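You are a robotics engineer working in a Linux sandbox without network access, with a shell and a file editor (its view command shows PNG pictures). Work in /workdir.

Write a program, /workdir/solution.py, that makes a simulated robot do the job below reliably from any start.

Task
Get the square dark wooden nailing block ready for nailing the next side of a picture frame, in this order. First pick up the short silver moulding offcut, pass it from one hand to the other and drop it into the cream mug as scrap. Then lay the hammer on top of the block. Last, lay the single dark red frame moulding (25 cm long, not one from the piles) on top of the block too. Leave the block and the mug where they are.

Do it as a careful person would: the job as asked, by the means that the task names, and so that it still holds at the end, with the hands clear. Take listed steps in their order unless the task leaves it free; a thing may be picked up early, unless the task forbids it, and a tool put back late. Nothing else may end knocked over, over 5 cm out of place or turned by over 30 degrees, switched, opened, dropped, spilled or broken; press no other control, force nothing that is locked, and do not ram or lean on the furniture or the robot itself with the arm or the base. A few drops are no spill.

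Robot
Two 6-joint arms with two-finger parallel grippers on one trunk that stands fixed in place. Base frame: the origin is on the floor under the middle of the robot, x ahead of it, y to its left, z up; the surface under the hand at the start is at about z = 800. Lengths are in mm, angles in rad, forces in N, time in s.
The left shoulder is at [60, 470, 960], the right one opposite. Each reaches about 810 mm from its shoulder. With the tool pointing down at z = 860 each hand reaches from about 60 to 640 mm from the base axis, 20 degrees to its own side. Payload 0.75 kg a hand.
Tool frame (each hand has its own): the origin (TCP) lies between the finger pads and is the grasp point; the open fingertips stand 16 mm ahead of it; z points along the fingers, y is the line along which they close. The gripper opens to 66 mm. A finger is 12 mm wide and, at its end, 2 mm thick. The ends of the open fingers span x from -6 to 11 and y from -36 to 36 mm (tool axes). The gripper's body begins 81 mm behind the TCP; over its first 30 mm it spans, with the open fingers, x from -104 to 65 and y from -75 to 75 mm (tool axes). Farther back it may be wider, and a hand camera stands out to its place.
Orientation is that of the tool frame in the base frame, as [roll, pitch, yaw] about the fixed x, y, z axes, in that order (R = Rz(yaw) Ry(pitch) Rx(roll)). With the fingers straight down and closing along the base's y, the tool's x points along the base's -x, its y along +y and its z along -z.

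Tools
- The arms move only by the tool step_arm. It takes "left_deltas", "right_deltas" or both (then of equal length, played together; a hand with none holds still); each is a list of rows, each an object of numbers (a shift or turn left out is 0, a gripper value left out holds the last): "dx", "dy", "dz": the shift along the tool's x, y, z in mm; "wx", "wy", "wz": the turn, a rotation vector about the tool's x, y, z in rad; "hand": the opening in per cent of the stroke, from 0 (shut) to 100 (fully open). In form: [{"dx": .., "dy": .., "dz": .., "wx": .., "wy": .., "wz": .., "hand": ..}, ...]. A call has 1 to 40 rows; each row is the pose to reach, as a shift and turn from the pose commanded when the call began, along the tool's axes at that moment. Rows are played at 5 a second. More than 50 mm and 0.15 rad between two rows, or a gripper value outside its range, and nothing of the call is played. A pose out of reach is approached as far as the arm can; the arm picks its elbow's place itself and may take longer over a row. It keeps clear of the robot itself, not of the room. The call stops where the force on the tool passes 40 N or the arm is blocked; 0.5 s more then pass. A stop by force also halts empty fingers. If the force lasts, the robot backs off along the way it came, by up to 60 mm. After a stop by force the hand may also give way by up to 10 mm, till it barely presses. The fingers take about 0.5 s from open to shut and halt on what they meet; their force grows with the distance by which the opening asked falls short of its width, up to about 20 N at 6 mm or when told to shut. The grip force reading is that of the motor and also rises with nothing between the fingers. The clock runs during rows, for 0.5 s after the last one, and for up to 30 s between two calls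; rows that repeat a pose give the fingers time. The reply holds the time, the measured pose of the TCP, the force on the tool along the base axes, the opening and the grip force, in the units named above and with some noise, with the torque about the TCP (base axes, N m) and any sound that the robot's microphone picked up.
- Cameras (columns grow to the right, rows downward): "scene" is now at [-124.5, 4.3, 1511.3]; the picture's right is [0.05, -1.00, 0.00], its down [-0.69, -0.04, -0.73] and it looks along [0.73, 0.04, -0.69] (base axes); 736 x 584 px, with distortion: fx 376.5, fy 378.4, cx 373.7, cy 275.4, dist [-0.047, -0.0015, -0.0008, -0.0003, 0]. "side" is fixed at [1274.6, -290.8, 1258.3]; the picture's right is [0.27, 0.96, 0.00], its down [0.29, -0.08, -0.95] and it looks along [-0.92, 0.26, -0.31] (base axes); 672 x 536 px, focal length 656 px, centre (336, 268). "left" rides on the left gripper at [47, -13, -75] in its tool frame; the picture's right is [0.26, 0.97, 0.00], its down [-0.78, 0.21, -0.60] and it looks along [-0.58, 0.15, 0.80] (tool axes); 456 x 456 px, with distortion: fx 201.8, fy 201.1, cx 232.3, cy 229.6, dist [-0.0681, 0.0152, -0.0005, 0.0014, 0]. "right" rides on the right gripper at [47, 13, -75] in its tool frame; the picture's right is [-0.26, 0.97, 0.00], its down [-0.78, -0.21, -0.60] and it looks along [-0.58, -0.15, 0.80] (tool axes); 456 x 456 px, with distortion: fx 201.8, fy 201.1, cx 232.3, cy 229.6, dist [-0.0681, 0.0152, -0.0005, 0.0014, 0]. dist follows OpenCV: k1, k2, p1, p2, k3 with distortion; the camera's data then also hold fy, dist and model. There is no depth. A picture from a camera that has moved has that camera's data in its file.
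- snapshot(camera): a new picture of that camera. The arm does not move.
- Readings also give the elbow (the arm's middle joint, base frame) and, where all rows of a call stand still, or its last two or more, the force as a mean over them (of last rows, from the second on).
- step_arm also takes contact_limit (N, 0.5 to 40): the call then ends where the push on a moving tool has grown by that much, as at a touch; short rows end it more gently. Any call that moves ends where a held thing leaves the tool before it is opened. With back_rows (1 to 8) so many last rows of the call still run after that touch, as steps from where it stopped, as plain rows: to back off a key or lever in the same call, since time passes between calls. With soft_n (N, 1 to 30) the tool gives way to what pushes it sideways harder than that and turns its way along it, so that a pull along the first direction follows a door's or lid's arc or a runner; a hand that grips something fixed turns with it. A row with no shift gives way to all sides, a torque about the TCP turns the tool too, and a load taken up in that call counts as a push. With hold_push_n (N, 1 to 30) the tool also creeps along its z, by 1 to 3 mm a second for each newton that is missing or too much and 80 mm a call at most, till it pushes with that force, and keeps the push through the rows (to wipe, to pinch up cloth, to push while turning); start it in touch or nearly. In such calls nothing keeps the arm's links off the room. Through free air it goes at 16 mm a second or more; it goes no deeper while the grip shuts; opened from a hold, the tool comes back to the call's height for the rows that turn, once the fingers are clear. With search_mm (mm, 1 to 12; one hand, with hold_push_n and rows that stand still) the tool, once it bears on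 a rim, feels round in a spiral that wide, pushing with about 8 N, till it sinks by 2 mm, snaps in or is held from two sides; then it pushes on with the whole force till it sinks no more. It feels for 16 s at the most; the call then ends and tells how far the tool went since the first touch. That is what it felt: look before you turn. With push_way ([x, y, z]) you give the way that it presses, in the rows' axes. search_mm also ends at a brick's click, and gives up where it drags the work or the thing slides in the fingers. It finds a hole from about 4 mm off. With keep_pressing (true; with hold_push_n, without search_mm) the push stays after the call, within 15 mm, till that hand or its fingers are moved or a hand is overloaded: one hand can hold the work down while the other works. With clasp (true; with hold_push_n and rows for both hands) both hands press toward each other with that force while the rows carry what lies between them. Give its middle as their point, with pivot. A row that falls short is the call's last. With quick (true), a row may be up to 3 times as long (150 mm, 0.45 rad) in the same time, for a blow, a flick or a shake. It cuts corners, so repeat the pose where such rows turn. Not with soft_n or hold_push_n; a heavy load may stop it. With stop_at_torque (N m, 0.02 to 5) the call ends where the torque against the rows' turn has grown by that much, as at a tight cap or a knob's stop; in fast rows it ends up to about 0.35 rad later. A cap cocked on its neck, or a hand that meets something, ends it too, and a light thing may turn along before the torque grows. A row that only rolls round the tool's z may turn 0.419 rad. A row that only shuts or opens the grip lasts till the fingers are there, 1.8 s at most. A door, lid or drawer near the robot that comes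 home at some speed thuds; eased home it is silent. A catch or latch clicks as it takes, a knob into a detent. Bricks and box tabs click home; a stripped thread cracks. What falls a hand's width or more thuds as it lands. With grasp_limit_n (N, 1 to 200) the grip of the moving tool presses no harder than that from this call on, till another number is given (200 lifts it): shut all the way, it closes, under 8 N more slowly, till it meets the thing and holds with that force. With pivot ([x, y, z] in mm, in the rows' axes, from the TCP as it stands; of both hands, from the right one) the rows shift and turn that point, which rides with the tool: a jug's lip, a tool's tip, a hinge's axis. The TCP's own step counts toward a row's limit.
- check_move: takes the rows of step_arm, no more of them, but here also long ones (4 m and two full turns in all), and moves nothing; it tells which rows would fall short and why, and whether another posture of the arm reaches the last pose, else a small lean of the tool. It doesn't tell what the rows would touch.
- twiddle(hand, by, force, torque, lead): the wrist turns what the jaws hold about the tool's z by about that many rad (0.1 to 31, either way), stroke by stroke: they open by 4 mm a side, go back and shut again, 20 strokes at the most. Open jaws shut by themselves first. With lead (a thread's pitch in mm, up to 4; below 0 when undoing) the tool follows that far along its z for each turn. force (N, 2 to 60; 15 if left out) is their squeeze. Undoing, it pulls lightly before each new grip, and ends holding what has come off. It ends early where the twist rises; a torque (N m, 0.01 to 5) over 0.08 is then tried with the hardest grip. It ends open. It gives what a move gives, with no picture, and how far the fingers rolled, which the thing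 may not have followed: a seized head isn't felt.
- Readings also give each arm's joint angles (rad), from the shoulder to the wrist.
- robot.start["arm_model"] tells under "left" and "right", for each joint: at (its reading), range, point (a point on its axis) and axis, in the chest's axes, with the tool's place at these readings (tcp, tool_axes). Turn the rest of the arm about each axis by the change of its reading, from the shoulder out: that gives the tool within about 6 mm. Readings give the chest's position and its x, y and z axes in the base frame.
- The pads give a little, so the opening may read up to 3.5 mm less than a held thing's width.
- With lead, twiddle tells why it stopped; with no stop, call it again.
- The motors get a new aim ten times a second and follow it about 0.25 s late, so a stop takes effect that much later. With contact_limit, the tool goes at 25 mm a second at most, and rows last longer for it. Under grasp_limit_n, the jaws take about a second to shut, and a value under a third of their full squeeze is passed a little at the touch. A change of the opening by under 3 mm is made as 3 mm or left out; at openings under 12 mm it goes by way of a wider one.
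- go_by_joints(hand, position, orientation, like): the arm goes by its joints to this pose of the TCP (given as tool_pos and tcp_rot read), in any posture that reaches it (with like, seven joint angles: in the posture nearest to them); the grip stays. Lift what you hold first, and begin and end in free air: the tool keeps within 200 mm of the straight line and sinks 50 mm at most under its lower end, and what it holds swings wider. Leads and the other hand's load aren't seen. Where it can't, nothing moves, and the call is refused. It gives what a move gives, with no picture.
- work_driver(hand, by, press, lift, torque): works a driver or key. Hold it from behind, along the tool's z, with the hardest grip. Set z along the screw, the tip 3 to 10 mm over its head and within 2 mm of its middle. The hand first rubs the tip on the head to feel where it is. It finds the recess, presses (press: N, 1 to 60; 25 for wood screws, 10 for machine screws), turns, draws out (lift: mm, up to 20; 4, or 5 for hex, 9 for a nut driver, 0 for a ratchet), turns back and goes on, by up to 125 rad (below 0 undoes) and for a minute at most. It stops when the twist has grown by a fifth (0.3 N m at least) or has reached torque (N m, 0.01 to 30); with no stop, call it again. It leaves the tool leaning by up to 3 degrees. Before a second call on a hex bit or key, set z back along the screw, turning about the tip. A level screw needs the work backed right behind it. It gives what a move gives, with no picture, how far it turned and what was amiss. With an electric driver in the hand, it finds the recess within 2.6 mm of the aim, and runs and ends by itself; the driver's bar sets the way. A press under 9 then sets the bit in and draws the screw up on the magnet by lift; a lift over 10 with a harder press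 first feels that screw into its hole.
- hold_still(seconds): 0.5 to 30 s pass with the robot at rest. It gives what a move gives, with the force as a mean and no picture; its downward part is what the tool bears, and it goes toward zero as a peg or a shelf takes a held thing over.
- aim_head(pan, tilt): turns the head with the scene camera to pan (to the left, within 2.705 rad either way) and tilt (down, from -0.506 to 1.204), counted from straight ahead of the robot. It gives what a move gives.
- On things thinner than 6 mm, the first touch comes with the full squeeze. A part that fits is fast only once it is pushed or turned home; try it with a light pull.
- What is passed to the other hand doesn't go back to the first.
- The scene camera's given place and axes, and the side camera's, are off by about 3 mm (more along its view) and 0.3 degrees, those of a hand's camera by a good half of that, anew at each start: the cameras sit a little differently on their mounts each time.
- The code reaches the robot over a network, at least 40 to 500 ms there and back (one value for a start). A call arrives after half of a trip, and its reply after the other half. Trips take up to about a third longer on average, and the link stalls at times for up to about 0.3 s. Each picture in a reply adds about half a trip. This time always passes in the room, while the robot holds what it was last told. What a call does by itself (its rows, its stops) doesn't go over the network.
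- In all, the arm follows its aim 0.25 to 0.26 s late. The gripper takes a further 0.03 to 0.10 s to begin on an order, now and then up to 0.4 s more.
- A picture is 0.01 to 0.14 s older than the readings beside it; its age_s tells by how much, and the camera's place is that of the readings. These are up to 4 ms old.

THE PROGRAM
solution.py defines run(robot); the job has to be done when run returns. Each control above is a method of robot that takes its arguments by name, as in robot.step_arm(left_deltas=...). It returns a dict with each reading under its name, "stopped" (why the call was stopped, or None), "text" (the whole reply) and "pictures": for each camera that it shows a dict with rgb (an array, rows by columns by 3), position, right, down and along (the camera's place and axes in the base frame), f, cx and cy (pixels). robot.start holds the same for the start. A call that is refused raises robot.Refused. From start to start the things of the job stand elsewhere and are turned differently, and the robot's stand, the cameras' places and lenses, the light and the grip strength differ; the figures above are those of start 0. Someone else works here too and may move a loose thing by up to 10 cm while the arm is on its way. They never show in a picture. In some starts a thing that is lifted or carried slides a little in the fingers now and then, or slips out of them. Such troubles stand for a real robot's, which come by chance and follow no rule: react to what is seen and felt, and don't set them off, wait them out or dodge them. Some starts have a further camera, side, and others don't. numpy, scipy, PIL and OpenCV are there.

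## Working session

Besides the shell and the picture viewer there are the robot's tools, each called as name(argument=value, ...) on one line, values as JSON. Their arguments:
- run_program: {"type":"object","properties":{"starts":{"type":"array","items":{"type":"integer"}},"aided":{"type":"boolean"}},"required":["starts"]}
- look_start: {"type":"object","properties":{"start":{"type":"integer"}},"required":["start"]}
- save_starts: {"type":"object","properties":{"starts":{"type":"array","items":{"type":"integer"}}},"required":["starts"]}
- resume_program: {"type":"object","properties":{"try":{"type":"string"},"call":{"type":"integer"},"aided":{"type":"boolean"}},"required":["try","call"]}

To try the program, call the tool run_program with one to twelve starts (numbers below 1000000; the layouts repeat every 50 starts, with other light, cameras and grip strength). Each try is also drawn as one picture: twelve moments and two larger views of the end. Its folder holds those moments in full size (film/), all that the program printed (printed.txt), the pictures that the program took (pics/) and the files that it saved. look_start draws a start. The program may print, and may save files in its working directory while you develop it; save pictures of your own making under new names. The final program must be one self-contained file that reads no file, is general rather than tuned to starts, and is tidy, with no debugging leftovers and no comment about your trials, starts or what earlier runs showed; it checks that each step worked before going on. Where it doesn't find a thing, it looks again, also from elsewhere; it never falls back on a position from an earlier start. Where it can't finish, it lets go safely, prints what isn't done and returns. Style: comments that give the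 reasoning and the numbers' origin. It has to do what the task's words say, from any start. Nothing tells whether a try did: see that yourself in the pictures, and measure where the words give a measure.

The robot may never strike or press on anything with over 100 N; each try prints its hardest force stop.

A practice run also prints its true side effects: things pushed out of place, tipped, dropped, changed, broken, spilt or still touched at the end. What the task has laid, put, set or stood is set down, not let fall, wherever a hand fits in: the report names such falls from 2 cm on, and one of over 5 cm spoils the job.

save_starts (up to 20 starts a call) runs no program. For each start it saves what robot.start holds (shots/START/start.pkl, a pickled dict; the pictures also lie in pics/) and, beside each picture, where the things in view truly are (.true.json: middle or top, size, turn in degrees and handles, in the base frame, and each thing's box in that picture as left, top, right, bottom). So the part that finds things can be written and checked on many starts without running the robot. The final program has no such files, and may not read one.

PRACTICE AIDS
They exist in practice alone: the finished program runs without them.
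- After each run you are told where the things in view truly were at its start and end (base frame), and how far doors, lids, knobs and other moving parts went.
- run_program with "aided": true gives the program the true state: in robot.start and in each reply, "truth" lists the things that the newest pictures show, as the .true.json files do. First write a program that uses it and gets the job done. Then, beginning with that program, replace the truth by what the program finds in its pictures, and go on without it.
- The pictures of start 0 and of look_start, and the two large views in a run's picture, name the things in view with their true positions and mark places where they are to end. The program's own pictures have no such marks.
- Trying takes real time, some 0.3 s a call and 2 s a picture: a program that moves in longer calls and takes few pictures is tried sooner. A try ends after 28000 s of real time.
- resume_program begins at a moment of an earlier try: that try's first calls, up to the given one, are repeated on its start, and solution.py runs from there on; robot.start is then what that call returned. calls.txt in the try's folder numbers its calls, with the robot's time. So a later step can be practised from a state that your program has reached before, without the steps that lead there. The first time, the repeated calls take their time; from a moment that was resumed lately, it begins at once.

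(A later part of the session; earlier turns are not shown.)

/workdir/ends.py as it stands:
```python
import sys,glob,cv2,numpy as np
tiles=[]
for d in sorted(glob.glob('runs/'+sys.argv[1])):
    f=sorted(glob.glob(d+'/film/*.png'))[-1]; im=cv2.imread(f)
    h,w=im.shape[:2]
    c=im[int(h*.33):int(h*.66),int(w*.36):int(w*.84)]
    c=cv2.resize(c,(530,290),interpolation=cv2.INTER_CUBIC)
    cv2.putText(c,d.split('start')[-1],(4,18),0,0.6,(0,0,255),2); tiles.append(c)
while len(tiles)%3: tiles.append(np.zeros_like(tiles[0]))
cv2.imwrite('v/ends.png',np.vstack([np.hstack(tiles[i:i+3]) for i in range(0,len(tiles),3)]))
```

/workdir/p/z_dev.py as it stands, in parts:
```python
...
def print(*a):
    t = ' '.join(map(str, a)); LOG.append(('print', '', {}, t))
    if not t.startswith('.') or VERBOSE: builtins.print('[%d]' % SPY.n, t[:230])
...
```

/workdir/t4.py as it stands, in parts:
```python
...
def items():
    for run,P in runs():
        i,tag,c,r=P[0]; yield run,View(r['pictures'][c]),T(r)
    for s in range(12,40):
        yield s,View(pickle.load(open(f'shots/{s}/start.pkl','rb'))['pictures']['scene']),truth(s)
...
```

View /workdir/v/m.png

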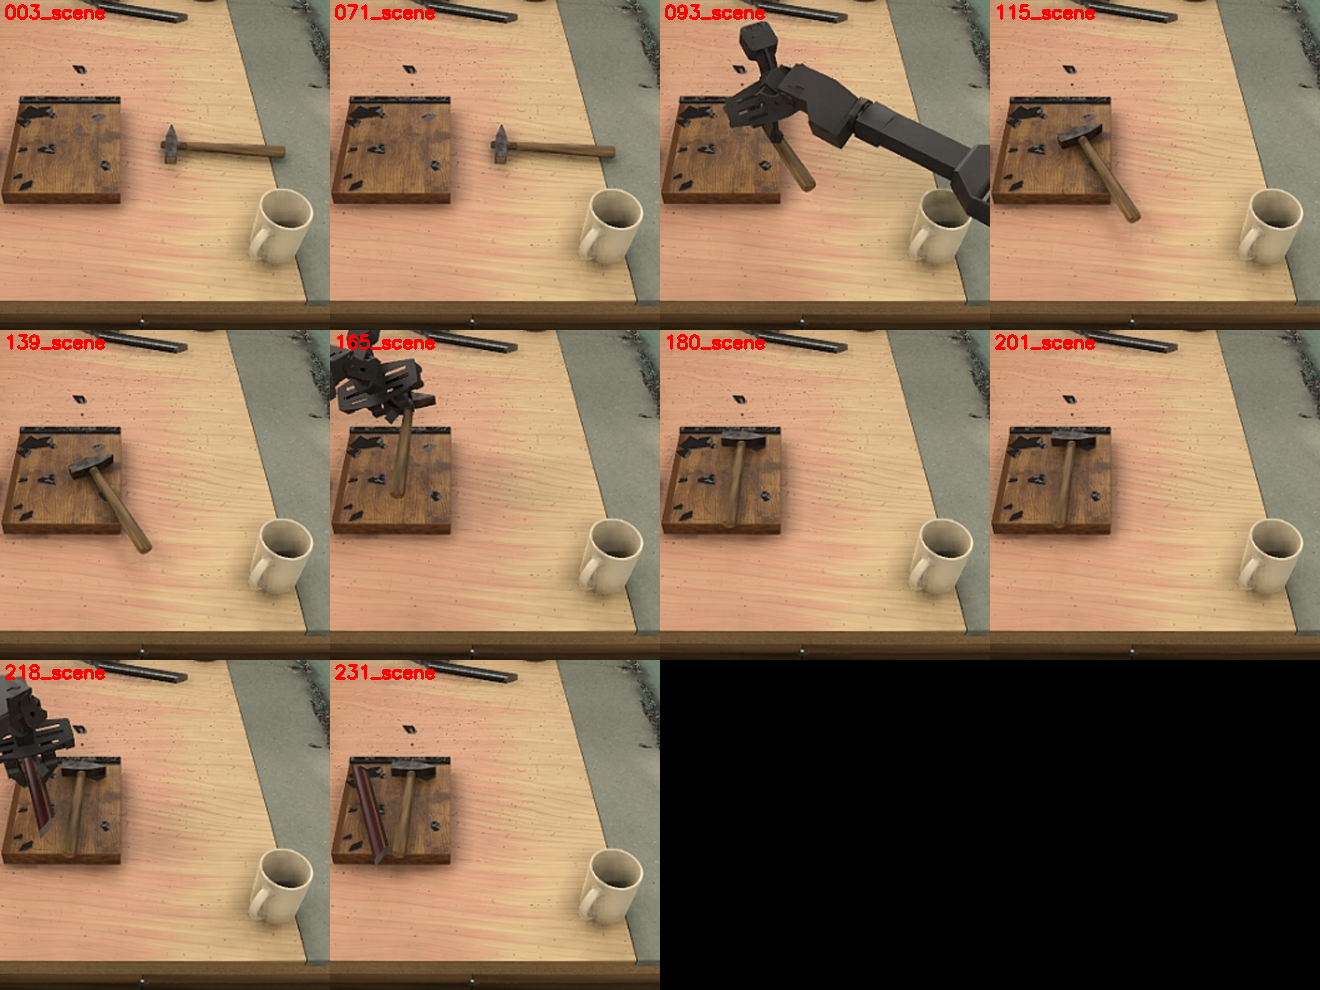

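run_program(starts=[641,642,644,645,647,648,600,604,610,614,629,640])

```text
start 641: the program ran to its end; ended at 221 s after 124 calls; force stops 0; side effects: none; picture: runs/040_start641/film.png
truly, at the start (base frame, mm): silver moulding offcut middle [254.0, 426.0, 809.0], turned -131.0 degrees; mug middle [332.0, -315.0, 847.0], turned 122.0 degrees; hammer middle [612.0, -151.0, 810.0], turned 21.0 degrees; nailing block top [522.0, 100.0, 830.0], turned -91.0 degrees; twenty-five centimetre red frame moulding middle [496.0, 369.0, 809.0], turned 141.0 degrees; nailing block middle [530.0, 100.0, 818.0], turned -90.0 degrees
truly, at the end (base frame, mm): silver moulding offcut middle [339.0, -321.0, 838.0], turned -71.0 degrees; mug middle [332.0, -315.0, 847.0], turned 122.0 degrees; hammer middle [529.0, 64.0, 844.0], turned 13.0 degrees; nailing block top [521.0, 97.0, 830.0], turned -91.0 degrees; twenty-five centimetre red frame moulding middle [489.0, 139.0, 839.0], turned 168.0 degrees; drill speed switch middle [423.0, -487.0, 826.0], slid to 0.0 (shut 0.0, open 10.0); charcoal picture frame middle [294.0, -574.0, 827.0], turned -92.0 degrees; cordless drill middle [423.0, -560.0, 825.0], turned -3.0 degrees; black picture frame middle [292.0, -572.0, 809.0], turned -90.0 degrees; drill trigger middle [448.0, -558.0, 825.0], slid to -0.0 (shut 0.0, open 8.0); drill clutch ring middle [487.0, -518.0, 825.0], turned to -0.0 degrees (shut 0.0, open 288.0); rear battery catch middle [385.0, -649.0, 826.0], turned to -0.0 degrees (shut 0.0, open 10.0); drill chuck middle [520.0, -520.0, 824.0], turned to -0.0 degrees (shut 0.0, open 360.0); drill battery middle [414.0, -649.0, 825.0], turned -3.0 degrees; black spacer strip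 middle [566.0, -621.0, 803.0], turned -161.0 degrees; bronze water bottle middle [555.0, -742.0, 919.0], turned -90.0 degrees
truly, parts that move: drill speed switch slides from 0 (shut) to 10 (open) mm: 0 at the start, 0 to 0 on the way, 0 at the end; drill trigger slides from 0 (shut) to 8 (open) mm: -0 at the start, -0 to -0 on the way, -0 at the end; drill clutch ring turns from 0 (shut) to 288 (open) degrees: -0 at the start, -0 to -0 on the way, -0 at the end; rear battery catch turns from 0 (shut) to 10 (open) degrees: -0 at the start, -0 to -0 on the way, -0 at the end; drill chuck turns from 0 (shut) to 360 (open) degrees: -0 at the start, -0 to -0 on the way, -0 at the end; red mini drawer slides from 0 (shut) to 88 (open) mm: 0 at the start, 0 to 0 on the way, 0 at the end; blue mini drawer slides from 0 (shut) to 88 (open) mm: -0 at the start, -0 to -0 on the way, -0 at the end; green mini drawer slides from 0 (shut) to 88 (open) mm: -0 at the start, -0 to -0 on the way, -0 at the end
Done.

start 642: the program ran to its end; ended at 308 s after 166 calls; force stops 0; side effects: none; picture: runs/040_start642/film.png
truly, at the start (base frame, mm): silver moulding offcut middle [320.0, 429.0, 809.0], turned -112.0 degrees; mug middle [288.0, -179.0, 847.0], turned -46.0 degrees; hammer middle [574.0, -326.0, 810.0], turned -52.0 degrees; nailing block top [522.0, 50.0, 830.0], turned -91.0 degrees; twenty-five centimetre red frame moulding middle [527.0, 322.0, 809.0], turned -112.0 degrees; nailing block middle [530.0, 50.0, 818.0], turned -90.0 degrees
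truly, at the end (base frame, mm): silver moulding offcut middle [268.0, -158.0, 837.0], turned -39.0 degrees; mug middle [287.0, -179.0, 847.0], turned -46.0 degrees; hammer middle [534.0, 25.0, 844.0], turned 11.0 degrees; nailing block top [522.0, 48.0, 830.0], turned -90.0 degrees; twenty-five centimetre red frame moulding middle [492.0, 106.0, 839.0], turned 2.0 degrees; drill speed switch middle [423.0, -537.0, 826.0], slid to 0.0 (shut 0.0, open 10.0); cordless drill middle [423.0, -610.0, 825.0], turned -3.0 degrees; charcoal picture frame middle [294.0, -624.0, 827.0], turned -92.0 degrees; drill trigger middle [448.0, -607.0, 825.0], slid to -0.0 (shut 0.0, open 8.0); black picture frame middle [292.0, -622.0, 809.0], turned -90.0 degrees; drill clutch ring middle [487.0, -568.0, 825.0], turned to -0.0 degrees (shut 0.0, open 288.0); drill chuck middle [520.0, -570.0, 824.0], turned to -0.0 degrees (shut 0.0, open 360.0); rear battery catch middle [386.0, -699.0, 826.0], turned to -0.0 degrees (shut 0.0, open 10.0); drill battery middle [414.0, -699.0, 825.0], turned -3.0 degrees; front battery catch middle [442.0, -702.0, 825.0], turned to -0.0 degrees (shut 0.0, open 10.0); black spacer strip middle [566.0, -670.0, 803.0], turned -161.0 degrees
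truly, parts that move: drill speed switch slides from 0 (shut) to 10 (open) mm: 0 at the start, 0 to 0 on the way, 0 at the end; drill trigger slides from 0 (shut) to 8 (open) mm: -0 at the start, -0 to -0 on the way, -0 at the end; drill clutch ring turns from 0 (shut) to 288 (open) degrees: -0 at the start, -0 to -0 on the way, -0 at the end; drill chuck turns from 0 (shut) to 360 (open) degrees: -0 at the start, -0 to -0 on the way, -0 at the end; rear battery catch turns from 0 (shut) to 10 (open) degrees: -0 at the start, -0 to -0 on the way, -0 at the end; front battery catch turns from 0 (shut) to 10 (open) degrees: -0 at the start, -0 to -0 on the way, -0 at the end; front clamp screw turns from 0 (shut) to 1440 (open) degrees: 0 at the start, 0 to 0 on the way, 0 at the end; red mini drawer slides from 0 (shut) to 88 (open) mm: 0 at the start, 0 to 0 on the way, 0 at the end
Setback: the silver offcut slipped in the left hand.
Setback: the red moulding slipped in the left hand.
Done.

start 644: the program ran to its end; ended at 211 s after 118 calls; force stops 0; side effects: none; picture: runs/040_start644/film.png
truly, at the start (base frame, mm): silver moulding offcut middle [401.0, 303.0, 809.0], turned -158.0 degrees; mug middle [294.0, -145.0, 847.0], turned 129.0 degrees; hammer middle [664.0, -197.0, 810.0], turned -28.0 degrees; nailing block top [522.0, 50.0, 830.0], turned -91.0 degrees; twenty-five centimetre red frame moulding middle [480.0, 240.0, 809.0], turned 0.0 degrees; nailing block middle [530.0, 50.0, 818.0], turned -90.0 degrees
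truly, at the end (base frame, mm): silver moulding offcut middle [302.0, -169.0, 838.0], turned 76.0 degrees; mug middle [294.0, -145.0, 847.0], turned 129.0 degrees; hammer middle [534.0, 50.0, 844.0], turned 17.0 degrees; nailing block top [522.0, 52.0, 830.0], turned -91.0 degrees; twenty-five centimetre red frame moulding middle [477.0, 119.0, 839.0], turned 10.0 degrees; drill speed switch middle [423.0, -537.0, 826.0], slid to 0.0 (shut 0.0, open 10.0); cordless drill middle [423.0, -610.0, 825.0], turned -3.0 degrees; charcoal picture frame middle [294.0, -624.0, 827.0], turned -92.0 degrees; drill trigger middle [448.0, -607.0, 825.0], slid to -0.0 (shut 0.0, open 8.0); black picture frame middle [292.0, -622.0, 809.0], turned -90.0 degrees; drill clutch ring middle [487.0, -568.0, 825.0], turned to -0.0 degrees (shut 0.0, open 288.0); drill chuck middle [520.0, -570.0, 824.0], turned to -0.0 degrees (shut 0.0, open 360.0); rear battery catch middle [386.0, -699.0, 826.0], turned to -0.0 degrees (shut 0.0, open 10.0); drill battery middle [414.0, -699.0, 825.0], turned -3.0 degrees; black spacer strip middle [566.0, -670.0, 803.0], turned -161.0 degrees; black spacer strip middle [582.0, -655.0, 803.0], turned -161.0 degrees
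truly, parts that move: drill speed switch slides from 0 (shut) to 10 (open) mm: 0 at the start, 0 to 0 on the way, 0 at the end; drill trigger slides from 0 (shut) to 8 (open) mm: -0 at the start, -0 to -0 on the way, -0 at the end; drill clutch ring turns from 0 (shut) to 288 (open) degrees: -0 at the start, -0 to -0 on the way, -0 at the end; drill chuck turns from 0 (shut) to 360 (open) degrees: -0 at the start, -0 to -0 on the way, -0 at the end; rear battery catch turns from 0 (shut) to 10 (open) degrees: -0 at the start, -0 to -0 on the way, -0 at the end; green mini drawer slides from 0 (shut) to 88 (open) mm: -0 at the start, -0 to -0 on the way, -0 at the end; pink mini drawer slides from 0 (shut) to 88 (open) mm: -0 at the start, -0 to -0 on the way, -0 at the end; front clamp screw turns from 0 (shut) to 1440 (open) degrees: 0 at the start, 0 to 0 on the way, 0 at the end
Done.

start 645: the program ran to its end; ended at 278 s after 157 calls; force stops 0; side effects: none; picture: runs/040_start645/film.png
truly, at the start (base frame, mm): silver moulding offcut middle [456.0, 323.0, 809.0], turned 58.0 degrees; mug middle [360.0, -393.0, 847.0], turned 110.0 degrees; hammer middle [713.0, -201.0, 810.0], turned -35.0 degrees; nailing block top [522.0, 50.0, 830.0], turned -91.0 degrees; twenty-five centimetre red frame moulding middle [484.0, 198.0, 809.0], turned -2.0 degrees; nailing block middle [530.0, 50.0, 818.0], turned -90.0 degrees
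truly, at the end (base frame, mm): silver moulding offcut middle [375.0, -414.0, 838.0], turned -29.0 degrees; mug middle [360.0, -393.0, 847.0], turned 110.0 degrees; hammer middle [530.0, 21.0, 844.0], turned 14.0 degrees; nailing block top [522.0, 50.0, 830.0], turned -91.0 degrees; twenty-five centimetre red frame moulding middle [485.0, 99.0, 839.0], turned 1.0 degrees; drill speed switch middle [423.0, -537.0, 826.0], slid to 0.0 (shut 0.0, open 10.0); cordless drill middle [423.0, -610.0, 825.0], turned -3.0 degrees; charcoal picture frame middle [294.0, -624.0, 827.0], turned -92.0 degrees; drill trigger middle [448.0, -608.0, 825.0], slid to -0.0 (shut 0.0, open 8.0); black picture frame middle [292.0, -622.0, 809.0], turned -90.0 degrees; drill clutch ring middle [487.0, -568.0, 825.0], turned to -0.0 degrees (shut 0.0, open 288.0); drill chuck middle [520.0, -570.0, 824.0], turned to -0.0 degrees (shut 0.0, open 360.0); rear battery catch middle [385.0, -699.0, 826.0], turned to -0.0 degrees (shut 0.0, open 10.0); drill battery middle [414.0, -699.0, 825.0], turned -3.0 degrees; black spacer strip middle [566.0, -671.0, 803.0], turned -161.0 degrees; black spacer strip middle [581.0, -655.0, 803.0], turned -161.0 degrees
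truly, parts that move: drill speed switch slides from 0 (shut) to 10 (open) mm: 0 at the start, 0 to 0 on the way, 0 at the end; drill trigger slides from 0 (shut) to 8 (open) mm: -0 at the start, -0 to -0 on the way, -0 at the end; drill clutch ring turns from 0 (shut) to 288 (open) degrees: -0 at the start, -0 to -0 on the way, -0 at the end; drill chuck turns from 0 (shut) to 360 (open) degrees: -0 at the start, -0 to -0 on the way, -0 at the end; rear battery catch turns from 0 (shut) to 10 (open) degrees: -0 at the start, -0 to -0 on the way, -0 at the end; blue mini drawer slides from 0 (shut) to 88 (open) mm: -0 at the start, -0 to -0 on the way, -0 at the end; green mini drawer slides from 0 (shut) to 88 (open) mm: -0 at the start, -0 to -0 on the way, -0 at the end; pink mini drawer slides from 0 (shut) to 88 (open) mm: -0 at the start, -0 to -0 on the way, -0 at the end
Done.

start 647: the program ran to its end; ended at 234 s after 124 calls; force stops 0; side effects: none; picture: runs/040_start647/film.png
truly, at the start (base frame, mm): silver moulding offcut middle [365.0, 295.0, 809.0], turned -171.0 degrees; mug middle [405.0, -308.0, 847.0], turned 44.0 degrees; hammer middle [650.0, -233.0, 810.0], turned -38.0 degrees; nailing block top [572.0, 100.0, 830.0], turned -91.0 degrees; twenty-five centimetre red frame moulding middle [610.0, 337.0, 809.0], turned 57.0 degrees; nailing block middle [580.0, 100.0, 818.0], turned -90.0 degrees; drill speed switch middle [473.0, -487.0, 826.0], slid to 0.0 (shut 0.0, open 10.0)
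truly, at the end (base frame, mm): silver moulding offcut middle [389.0, -330.0, 837.0], turned 77.0 degrees; mug middle [405.0, -308.0, 847.0], turned 44.0 degrees; hammer middle [557.0, 76.0, 840.0], turned 19.0 degrees; nailing block top [572.0, 101.0, 830.0], turned -91.0 degrees; twenty-five centimetre red frame moulding middle [523.0, 149.0, 839.0], turned 10.0 degrees; charcoal picture frame middle [344.0, -574.0, 827.0], turned -92.0 degrees; black picture frame middle [342.0, -572.0, 809.0], turned -90.0 degrees; drill speed switch middle [473.0, -487.0, 826.0], slid to 0.0 (shut 0.0, open 10.0); cordless drill middle [473.0, -560.0, 825.0], turned -3.0 degrees; drill trigger middle [498.0, -557.0, 825.0], slid to -0.0 (shut 0.0, open 8.0); rear battery catch middle [436.0, -649.0, 826.0], turned to -0.0 degrees (shut 0.0, open 10.0); drill clutch ring middle [537.0, -518.0, 825.0], turned to -0.0 degrees (shut 0.0, open 288.0); drill battery middle [464.0, -649.0, 825.0], turned -3.0 degrees; front battery catch middle [492.0, -652.0, 825.0], turned to -0.0 degrees (shut 0.0, open 10.0); drill chuck middle [570.0, -520.0, 824.0], turned to -0.0 degrees (shut 0.0, open 360.0); bronze water bottle middle [605.0, -742.0, 919.0], turned -90.0 degrees
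truly, parts that move: drill speed switch slides from 0 (shut) to 10 (open) mm: 0 at the start, 0 to 0 on the way, 0 at the end; drill trigger slides from 0 (shut) to 8 (open) mm: -0 at the start, -0 to -0 on the way, -0 at the end; rear battery catch turns from 0 (shut) to 10 (open) degrees: -0 at the start, -0 to -0 on the way, -0 at the end; drill clutch ring turns from 0 (shut) to 288 (open) degrees: -0 at the start, -0 to -0 on the way, -0 at the end; front battery catch turns from 0 (shut) to 10 (open) degrees: -0 at the start, -0 to -0 on the way, -0 at the end; drill chuck turns from 0 (shut) to 360 (open) degrees: -0 at the start, -0 to -0 on the way, -0 at the end; blue mini drawer slides from 0 (shut) to 88 (open) mm: -0 at the start, -0 to -0 on the way, -0 at the end; red mini drawer slides from 0 (shut) to 88 (open) mm: 0 at the start, 0 to 0 on the way, 0 at the end
Done.

start 648: the program ran to its end; ended at 214 s after 129 calls; force stops 0; side effects: none; picture: runs/040_start648/film.png
truly, at the start (base frame, mm): silver moulding offcut middle [397.0, 376.0, 809.0], turned -88.0 degrees; mug middle [344.0, -388.0, 847.0], turned 89.0 degrees; hammer middle [544.0, -243.0, 810.0], turned -40.0 degrees; nailing block top [522.0, 50.0, 830.0], turned -91.0 degrees; twenty-five centimetre red frame moulding middle [558.0, 278.0, 809.0], turned 133.0 degrees; nailing block middle [530.0, 50.0, 818.0], turned -90.0 degrees
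truly, at the end (base frame, mm): silver moulding offcut middle [348.0, -396.0, 838.0], turned 71.0 degrees; mug middle [344.0, -387.0, 847.0], turned 91.0 degrees; hammer middle [522.0, 39.0, 840.0], turned 16.0 degrees; nailing block top [522.0, 51.0, 830.0], turned -91.0 degrees; twenty-five centimetre red frame moulding middle [473.0, 110.0, 839.0], turned -165.0 degrees; drill speed switch middle [423.0, -537.0, 826.0], slid to 0.0 (shut 0.0, open 10.0); cordless drill middle [423.0, -610.0, 825.0], turned -3.0 degrees; charcoal picture frame middle [294.0, -624.0, 827.0], turned -92.0 degrees; drill trigger middle [448.0, -608.0, 825.0], slid to -0.0 (shut 0.0, open 8.0); black picture frame middle [292.0, -622.0, 809.0], turned -90.0 degrees; drill clutch ring middle [487.0, -568.0, 825.0], turned to -0.0 degrees (shut 0.0, open 288.0); drill chuck middle [520.0, -570.0, 824.0], turned to -0.0 degrees (shut 0.0, open 360.0); rear battery catch middle [385.0, -699.0, 826.0], turned to -0.0 degrees (shut 0.0, open 10.0); drill battery middle [414.0, -699.0, 825.0], turned -3.0 degrees; black spacer strip middle [566.0, -671.0, 803.0], turned -161.0 degrees; black spacer strip middle [581.0, -655.0, 803.0], turned -161.0 degrees
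truly, parts that move: drill speed switch slides from 0 (shut) to 10 (open) mm: 0 at the start, 0 to 0 on the way, 0 at the end; drill trigger slides from 0 (shut) to 8 (open) mm: -0 at the start, -0 to -0 on the way, -0 at the end; drill clutch ring turns from 0 (shut) to 288 (open) degrees: -0 at the start, -0 to -0 on the way, -0 at the end; drill chuck turns from 0 (shut) to 360 (open) degrees: -0 at the start, -0 to -0 on the way, -0 at the end; rear battery catch turns from 0 (shut) to 10 (open) degrees: -0 at the start, -0 to -0 on the way, -0 at the end; blue mini drawer slides from 0 (shut) to 88 (open) mm: -0 at the start, -0 to -0 on the way, -0 at the end; red mini drawer slides from 0 (shut) to 88 (open) mm: 0 at the start, 0 to 0 on the way, 0 at the end; green mini drawer slides from 0 (shut) to 88 (open) mm: -0 at the start, -0 to -0 on the way, -0 at the end
Done.

start 600: the program ran to its end; ended at 230 s after 131 calls; force stops 0; side effects: none; picture: runs/040_start600/film.png
truly, at the start (base frame, mm): silver moulding offcut middle [326.0, 430.0, 809.0], turned -165.0 degrees; mug middle [402.0, -352.0, 847.0], turned -95.0 degrees; hammer middle [498.0, -95.0, 810.0], turned -12.0 degrees; nailing block top [522.0, 100.0, 830.0], turned -91.0 degrees; twenty-five centimetre red frame moulding middle [544.0, 271.0, 809.0], turned -12.0 degrees; nailing block middle [530.0, 100.0, 818.0], turned -90.0 degrees
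truly, at the end (base frame, mm): silver moulding offcut middle [396.0, -340.0, 839.0], turned 44.0 degrees; mug middle [402.0, -352.0, 847.0], turned -95.0 degrees; hammer middle [554.0, 72.0, 844.0], turned -5.0 degrees; nailing block top [522.0, 100.0, 830.0], turned -91.0 degrees; twenty-five centimetre red frame moulding middle [489.0, 176.0, 839.0], turned -16.0 degrees; drill speed switch middle [423.0, -487.0, 826.0], slid to 0.0 (shut 0.0, open 10.0); charcoal picture frame middle [294.0, -574.0, 827.0], turned -92.0 degrees; cordless drill middle [423.0, -560.0, 825.0], turned -3.0 degrees; black picture frame middle [292.0, -572.0, 809.0], turned -90.0 degrees; drill trigger middle [448.0, -558.0, 825.0], slid to -0.0 (shut 0.0, open 8.0); drill clutch ring middle [487.0, -518.0, 825.0], turned to -0.0 degrees (shut 0.0, open 288.0); rear battery catch middle [385.0, -649.0, 826.0], turned to -0.0 degrees (shut 0.0, open 10.0); drill battery middle [414.0, -649.0, 825.0], turned -3.0 degrees; drill chuck middle [520.0, -520.0, 824.0], turned to -0.0 degrees (shut 0.0, open 360.0); bronze water bottle middle [555.0, -742.0, 919.0], turned -90.0 degrees; black spacer strip middle [566.0, -621.0, 803.0], turned -161.0 degrees
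truly, parts that move: drill speed switch slides from 0 (shut) to 10 (open) mm: 0 at the start, 0 to 0 on the way, 0 at the end; drill trigger slides from 0 (shut) to 8 (open) mm: -0 at the start, -0 to -0 on the way, -0 at the end; drill clutch ring turns from 0 (shut) to 288 (open) degrees: -0 at the start, -0 to -0 on the way, -0 at the end; rear battery catch turns from 0 (shut) to 10 (open) degrees: -0 at the start, -0 to -0 on the way, -0 at the end; drill chuck turns from 0 (shut) to 360 (open) degrees: -0 at the start, -0 to -0 on the way, -0 at the end; red mini drawer slides from 0 (shut) to 88 (open) mm: 0 at the start, 0 to 0 on the way, 0 at the end; blue mini drawer slides from 0 (shut) to 88 (open) mm: -0 at the start, -0 to -0 on the way, -0 at the end; green mini drawer slides from 0 (shut) to 88 (open) mm: -0 at the start, -0 to -0 on the way, -0 at the end
Setback: the hammer has been moved.
Done.

start 604: the program ran to its end; ended at 262 s after 136 calls; force stops 0; side effects: none; picture: runs/040_start604/film.png
truly, at the start (base frame, mm): silver moulding offcut middle [303.0, 203.0, 809.0], turned 117.0 degrees; mug middle [398.0, -233.0, 847.0], turned 89.0 degrees; hammer middle [549.0, -354.0, 810.0], turned -93.0 degrees; nailing block top [522.0, 0.0, 830.0], turned -91.0 degrees; twenty-five centimetre red frame moulding middle [490.0, 273.0, 809.0], turned -48.0 degrees; nailing block middle [530.0, 0.0, 818.0], turned -90.0 degrees
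truly, at the end (base frame, mm): silver moulding offcut middle [393.0, -242.0, 838.0], turned -60.0 degrees; mug middle [398.0, -233.0, 847.0], turned 89.0 degrees; hammer middle [513.0, -69.0, 840.0], turned -172.0 degrees; nailing block top [522.0, 0.0, 830.0], turned -91.0 degrees; twenty-five centimetre red frame moulding middle [491.0, 42.0, 839.0], turned 1.0 degrees; drill speed switch middle [423.0, -587.0, 826.0], slid to 0.0 (shut 0.0, open 10.0); cordless drill middle [423.0, -660.0, 825.0], turned -3.0 degrees; charcoal picture frame middle [294.0, -674.0, 827.0], turned -92.0 degrees; drill clutch ring middle [487.0, -618.0, 825.0], turned to -0.0 degrees (shut 0.0, open 288.0); drill trigger middle [448.0, -658.0, 825.0], slid to -0.0 (shut 0.0, open 8.0); black picture frame middle [292.0, -672.0, 809.0], turned -90.0 degrees; drill chuck middle [520.0, -620.0, 824.0], turned to -0.0 degrees (shut 0.0, open 360.0); rear battery catch middle [385.0, -749.0, 826.0], turned to -0.0 degrees (shut 0.0, open 10.0); drill battery middle [414.0, -749.0, 825.0], turned -3.0 degrees; front clamp screw middle [508.0, 710.0, 823.0], turned to 0.0 degrees (shut 0.0, open 1440.0); front battery catch middle [442.0, -752.0, 825.0], turned to -0.0 degrees (shut 0.0, open 10.0)
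truly, parts that move: drill speed switch slides from 0 (shut) to 10 (open) mm: 0 at the start, 0 to 0 on the way, 0 at the end; drill clutch ring turns from 0 (shut) to 288 (open) degrees: -0 at the start, -0 to -0 on the way, -0 at the end; drill trigger slides from 0 (shut) to 8 (open) mm: -0 at the start, -0 to -0 on the way, -0 at the end; drill chuck turns from 0 (shut) to 360 (open) degrees: -0 at the start, -0 to -0 on the way, -0 at the end; rear battery catch turns from 0 (shut) to 10 (open) degrees: -0 at the start, -0 to -0 on the way, -0 at the end; front clamp screw turns from 0 (shut) to 1440 (open) degrees: 0 at the start, 0 to 0 on the way, 0 at the end; front battery catch turns from 0 (shut) to 10 (open) degrees: -0 at the start, -0 to -0 on the way, -0 at the end; front clamp jaw slides from 0 (shut) to 12 (open) mm: 0 at the start, 0 to 0 on the way, 0 at the end
Setback: the red moulding has been moved.
Done.

start 610: the program ran to its end; ended at 231 s after 130 calls; force stops 0; side effects: none; picture: runs/040_start610/film.png
truly, at the start (base frame, mm): silver moulding offcut middle [259.0, 279.0, 809.0], turned 120.0 degrees; mug middle [370.0, -373.0, 847.0], turned 101.0 degrees; hammer middle [601.0, -332.0, 810.0], turned -113.0 degrees; nailing block top [522.0, 0.0, 830.0], turned -91.0 degrees; twenty-five centimetre red frame moulding middle [447.0, 274.0, 809.0], turned 89.0 degrees; nailing block middle [530.0, 0.0, 818.0], turned -90.0 degrees
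truly, at the end (base frame, mm): silver moulding offcut middle [368.0, -382.0, 838.0], turned -53.0 degrees; mug middle [370.0, -373.0, 847.0], turned 101.0 degrees; hammer middle [506.0, -50.0, 840.0], turned -174.0 degrees; nailing block top [523.0, -2.0, 830.0], turned -91.0 degrees; twenty-five centimetre red frame moulding middle [488.0, 49.0, 839.0], turned -175.0 degrees; drill speed switch middle [423.0, -587.0, 826.0], slid to 0.0 (shut 0.0, open 10.0); cordless drill middle [423.0, -660.0, 825.0], turned -3.0 degrees; charcoal picture frame middle [294.0, -674.0, 827.0], turned -92.0 degrees; drill clutch ring middle [487.0, -618.0, 825.0], turned to -0.0 degrees (shut 0.0, open 288.0); drill trigger middle [448.0, -658.0, 825.0], slid to -0.0 (shut 0.0, open 8.0); black picture frame middle [292.0, -672.0, 809.0], turned -90.0 degrees; drill chuck middle [520.0, -620.0, 824.0], turned to -0.0 degrees (shut 0.0, open 360.0); rear battery catch middle [385.0, -749.0, 826.0], turned to -0.0 degrees (shut 0.0, open 10.0); drill battery middle [414.0, -749.0, 825.0], turned -3.0 degrees; front clamp screw middle [508.0, 710.0, 823.0], turned to 0.0 degrees (shut 0.0, open 1440.0); front clamp jaw middle [560.0, 710.0, 821.0], slid to 0.0 (shut 0.0, open 12.0)
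truly, parts that move: drill speed switch slides from 0 (shut) to 10 (open) mm: 0 at the start, 0 to 0 on the way, 0 at the end; drill clutch ring turns from 0 (shut) to 288 (open) degrees: -0 at the start, -0 to -0 on the way, -0 at the end; drill trigger slides from 0 (shut) to 8 (open) mm: -0 at the start, -0 to -0 on the way, -0 at the end; drill chuck turns from 0 (shut) to 360 (open) degrees: -0 at the start, -0 to -0 on the way, -0 at the end; rear battery catch turns from 0 (shut) to 10 (open) degrees: -0 at the start, -0 to -0 on the way, -0 at the end; red mini drawer slides from 0 (shut) to 88 (open) mm: 0 at the start, 0 to 0 on the way, 0 at the end; blue mini drawer slides from 0 (shut) to 88 (open) mm: -0 at the start, -0 to -0 on the way, -0 at the end; front clamp screw turns from 0 (shut) to 1440 (open) degrees: 0 at the start, 0 to 0 on the way, 0 at the end
Setback: the hammer has been moved.
Done.

start 614: the program ran to its end; ended at 251 s after 130 calls; force stops 1, the hardest at 40 N; side effects: none; picture: runs/040_start614/film.png
truly, at the start (base frame, mm): silver moulding offcut middle [303.0, 388.0, 809.0], turned -150.0 degrees; mug middle [330.0, -239.0, 847.0], turned -57.0 degrees; hammer middle [539.0, -225.0, 810.0], turned -135.0 degrees; nailing block top [522.0, 50.0, 830.0], turned -91.0 degrees; twenty-five centimetre red frame moulding middle [454.0, 312.0, 809.0], turned 101.0 degrees; nailing block middle [530.0, 50.0, 818.0], turned -90.0 degrees
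truly, at the end (base frame, mm): silver moulding offcut middle [315.0, -216.0, 838.0], turned -61.0 degrees; mug middle [330.0, -239.0, 847.0], turned -57.0 degrees; hammer middle [509.0, -25.0, 840.0], turned -168.0 degrees; nailing block top [523.0, 45.0, 830.0], turned -90.0 degrees; twenty-five centimetre red frame moulding middle [481.0, 92.0, 839.0], turned -166.0 degrees; drill speed switch middle [423.0, -537.0, 826.0], slid to 0.0 (shut 0.0, open 10.0); cordless drill middle [423.0, -610.0, 825.0], turned -3.0 degrees; charcoal picture frame middle [294.0, -624.0, 827.0], turned -92.0 degrees; drill trigger middle [448.0, -608.0, 825.0], slid to -0.0 (shut 0.0, open 8.0); black picture frame middle [292.0, -622.0, 809.0], turned -90.0 degrees; drill clutch ring middle [487.0, -568.0, 825.0], turned to -0.0 degrees (shut 0.0, open 288.0); drill chuck middle [520.0, -570.0, 824.0], turned to -0.0 degrees (shut 0.0, open 360.0); rear battery catch middle [385.0, -699.0, 826.0], turned to -0.0 degrees (shut 0.0, open 10.0); drill battery middle [414.0, -699.0, 825.0], turned -3.0 degrees; black spacer strip middle [566.0, -671.0, 803.0], turned -161.0 degrees; black spacer strip middle [581.0, -655.0, 803.0], turned -161.0 degrees
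truly, parts that move: drill speed switch slides from 0 (shut) to 10 (open) mm: 0 at the start, 0 to 0 on the way, 0 at the end; drill trigger slides from 0 (shut) to 8 (open) mm: -0 at the start, -0 to -0 on the way, -0 at the end; drill clutch ring turns from 0 (shut) to 288 (open) degrees: -0 at the start, -0 to -0 on the way, -0 at the end; drill chuck turns from 0 (shut) to 360 (open) degrees: -0 at the start, -0 to -0 on the way, -0 at the end; rear battery catch turns from 0 (shut) to 10 (open) degrees: -0 at the start, -0 to -0 on the way, -0 at the end; front clamp screw turns from 0 (shut) to 1440 (open) degrees: 0 at the start, 0 to 0 on the way, 0 at the end; red mini drawer slides from 0 (shut) to 88 (open) mm: 0 at the start, 0 to 0 on the way, 0 at the end; blue mini drawer slides from 0 (shut) to 88 (open) mm: -0 at the start, -0 to -0 on the way, -0 at the end
Done.

start 629: the program ran to its end; ended at 259 s after 126 calls; force stops 0; side effects: none; picture: runs/040_start629/film.png
truly, at the start (base frame, mm): silver moulding offcut middle [381.0, 406.0, 809.0], turned 171.0 degrees; mug middle [286.0, -233.0, 847.0], turned -79.0 degrees; hammer middle [595.0, -235.0, 810.0], turned -77.0 degrees; nailing block top [522.0, 50.0, 830.0], turned -91.0 degrees; twenty-five centimetre red frame moulding middle [473.0, 365.0, 809.0], turned -87.0 degrees; nailing block middle [530.0, 50.0, 818.0], turned -90.0 degrees
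truly, at the end (base frame, mm): silver moulding offcut middle [280.0, -225.0, 837.0], turned 78.0 degrees; mug middle [286.0, -233.0, 847.0], turned -79.0 degrees; hammer middle [496.0, 2.0, 840.0], turned -163.0 degrees; nailing block top [522.0, 51.0, 830.0], turned -91.0 degrees; twenty-five centimetre red frame moulding middle [482.0, 105.0, 839.0], turned 17.0 degrees; drill speed switch middle [423.0, -537.0, 826.0], slid to 0.0 (shut 0.0, open 10.0); cordless drill middle [423.0, -610.0, 825.0], turned -3.0 degrees; charcoal picture frame middle [294.0, -624.0, 827.0], turned -92.0 degrees; drill trigger middle [448.0, -607.0, 825.0], slid to -0.0 (shut 0.0, open 8.0); black picture frame middle [292.0, -622.0, 809.0], turned -90.0 degrees; drill clutch ring middle [487.0, -568.0, 825.0], turned to -0.0 degrees (shut 0.0, open 288.0); drill chuck middle [520.0, -570.0, 824.0], turned to -0.0 degrees (shut 0.0, open 360.0); rear battery catch middle [386.0, -699.0, 826.0], turned to -0.0 degrees (shut 0.0, open 10.0); drill battery middle [414.0, -699.0, 825.0], turned -3.0 degrees; black spacer strip middle [566.0, -670.0, 803.0], turned -161.0 degrees; black spacer strip middle [582.0, -655.0, 803.0], turned -161.0 degrees
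truly, parts that move: drill speed switch slides from 0 (shut) to 10 (open) mm: 0 at the start, 0 to 0 on the way, 0 at the end; drill trigger slides from 0 (shut) to 8 (open) mm: -0 at the start, -0 to -0 on the way, -0 at the end; drill clutch ring turns from 0 (shut) to 288 (open) degrees: -0 at the start, -0 to -0 on the way, -0 at the end; drill chuck turns from 0 (shut) to 360 (open) degrees: -0 at the start, -0 to -0 on the way, -0 at the end; rear battery catch turns from 0 (shut) to 10 (open) degrees: -0 at the start, -0 to -0 on the way, -0 at the end; blue mini drawer slides from 0 (shut) to 88 (open) mm: -0 at the start, -0 to -0 on the way, -0 at the end; red mini drawer slides from 0 (shut) to 88 (open) mm: 0 at the start, 0 to 0 on the way, 0 at the end; front clamp screw turns from 0 (shut) to 1440 (open) degrees: 0 at the start, 0 to 0 on the way, 0 at the end
Done.

start 640: the program ran to its end; ended at 273 s after 150 calls; force stops 1, the hardest at 40 N; side effects: none; picture: runs/040_start640/film.png
truly, at the start (base frame, mm): silver moulding offcut middle [370.0, 350.0, 809.0], turned 168.0 degrees; mug middle [358.0, -240.0, 847.0], turned 134.0 degrees; hammer middle [586.0, -197.0, 810.0], turned -95.0 degrees; nailing block top [572.0, 100.0, 830.0], turned -91.0 degrees; twenty-five centimetre red frame moulding middle [482.0, 250.0, 809.0], turned 177.0 degrees; nailing block middle [580.0, 100.0, 818.0], turned -90.0 degrees
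truly, at the end (base frame, mm): silver moulding offcut middle [370.0, -272.0, 856.0], turned 32.0 degrees; mug middle [358.0, -240.0, 847.0], turned 134.0 degrees; hammer middle [488.0, 17.0, 840.0], turned -152.0 degrees; nailing block top [572.0, 100.0, 830.0], turned -91.0 degrees; twenty-five centimetre red frame moulding middle [531.0, 149.0, 839.0], turned -163.0 degrees; charcoal picture frame middle [344.0, -574.0, 827.0], turned -92.0 degrees; black picture frame middle [342.0, -572.0, 809.0], turned -90.0 degrees; drill speed switch middle [473.0, -487.0, 826.0], slid to 0.0 (shut 0.0, open 10.0); cordless drill middle [473.0, -560.0, 825.0], turned -3.0 degrees; drill trigger middle [498.0, -558.0, 825.0], slid to -0.0 (shut 0.0, open 8.0); rear battery catch middle [435.0, -649.0, 826.0], turned to -0.0 degrees (shut 0.0, open 10.0); drill clutch ring middle [537.0, -518.0, 825.0], turned to -0.0 degrees (shut 0.0, open 288.0); drill battery middle [464.0, -649.0, 825.0], turned -3.0 degrees; drill chuck middle [570.0, -520.0, 824.0], turned to -0.0 degrees (shut 0.0, open 360.0); bronze water bottle middle [605.0, -742.0, 919.0], turned -90.0 degrees; black spacer strip middle [616.0, -621.0, 803.0], turned -161.0 degrees
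truly, parts that move: drill trigger slides from 0 (shut) to 8 (open) mm: -0 at the start, -0 to -0 on the way, -0 at the end; rear battery catch turns from 0 (shut) to 10 (open) degrees: -0 at the start, -0 to -0 on the way, -0 at the end; drill clutch ring turns from 0 (shut) to 288 (open) degrees: -0 at the start, -0 to -0 on the way, -0 at the end; drill chuck turns from 0 (shut) to 360 (open) degrees: -0 at the start, -0 to -0 on the way, -0 at the end; drill speed switch slides from 0 (shut) to 10 (open) mm: 0 at the start, 0 to 0 on the way, 0 at the end
Setback: the silver offcut has been moved.
Done.
```

```bash
cd /workdir && python ends.py '040*'
cmp solution.py runs/040_start640/solution.py && cmp solution.py runs/039_start549/solution.py && echo same file; wc -l solution.py; grep -n -E "open\(|pickle|truth|dev only|import " solution.py; grep -n -i -E "start [0-9]|trial|earlier run|debug" solution.py
grep -h -c "slipped" runs/039_*/printed.txt runs/040_*/printed.txt | tr '\n' ' '; grep -H "slipped" runs/039_*/printed.txt runs/040_*/printed.txt
python - <<'EOF'
# middle's and hammer balance's distance inside the block's top (x -115..133, y +-100), from the reported true end places
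import numpy as np
E={640:((572,100),(488,17,-152),(531,149)),604:((522,0),(513,-69,-172),(491,42)),614:((523,45),(509,-25,-168),(481,92)),600:((522,100),(554,72,-5),(489,176)),515:((522,99),(453,35,-157),(493,173)),546:((572,50),(504,-16,-165),(538,97)),503:((522,52),(458,-9,-160),(489,109))}
d=lambda x,y:min(x+115,133-x,100-abs(y))
for s,(b,h,m) in E.items():
    a=np.radians(h[2]); print(s,'hammer middle',d(h[0]-b[0],h[1]-b[1]),'balance',round(d(h[0]-75*np.cos(a)-b[0],h[1]-75*np.sin(a)-b[1])),'moulding',d(m[0]-b[0],m[1]-b[1]))
EOF
```

```text
same file
1454 solution.py
9:from collections import namedtuple
10:from itertools import product
12:import cv2
13:import numpy as np
14:from scipy.optimize import linprog
15:from scipy.spatial import cKDTree
16:from scipy.spatial.transform import Rotation
1 0 1 0 0 0 0 0 1 0 0 0 0 0 0 0 0 0 0 2 0 0 0 0 runs/039_start503/printed.txt:Setback: the hammer slipped in the right hand.
runs/039_start511/printed.txt:Setback: the hammer slipped in the right hand.
runs/039_start540/printed.txt:Setback: the hammer slipped in the left hand.
runs/040_start642/printed.txt:Setback: the silver offcut slipped in the left hand.
runs/040_start642/printed.txt:Setback: the red moulding slipped in the left hand.
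640 hammer middle 17 balance 52 moulding 51
604 hammer middle 31 balance 41 moulding 58
614 hammer middle 30 balance 46 moulding 53
600 hammer middle 72 balance 72 moulding 24
515 hammer middle 36 balance 65 moulding 26
546 hammer middle 34 balance 53 moulding 53
503 hammer middle 39 balance 65 moulding 43
```

View /workdir/v/ends.png

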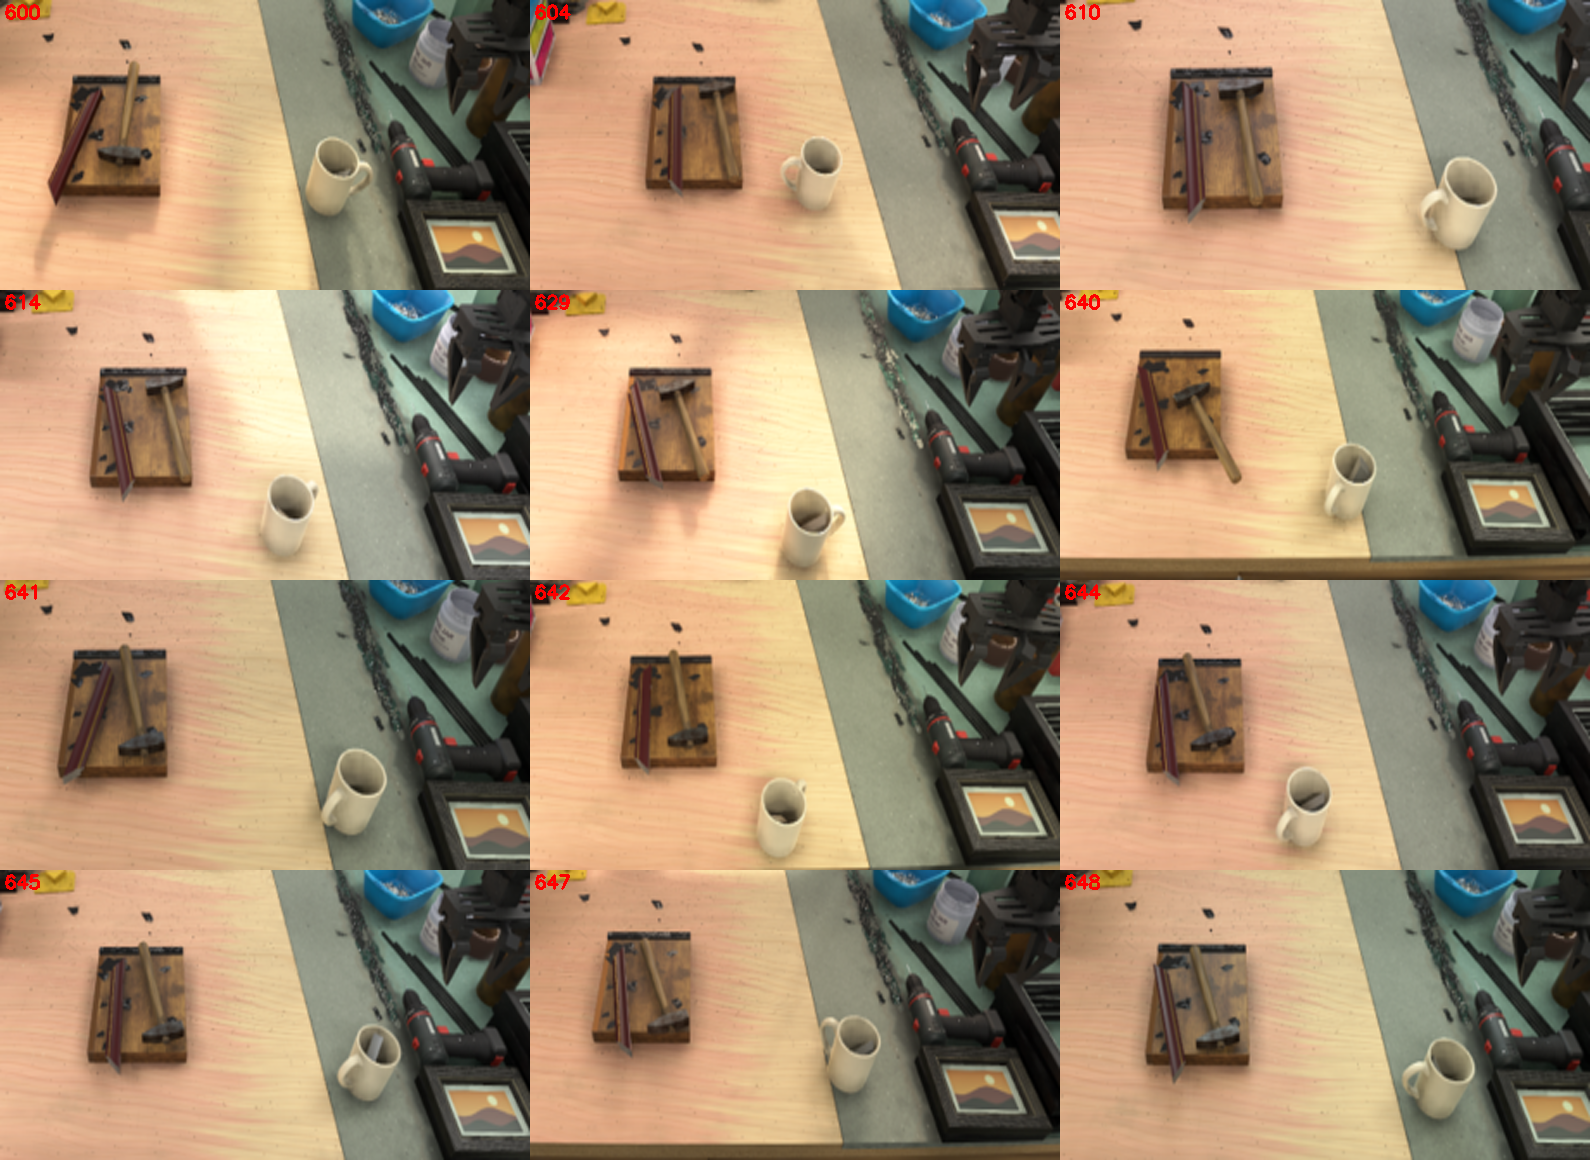

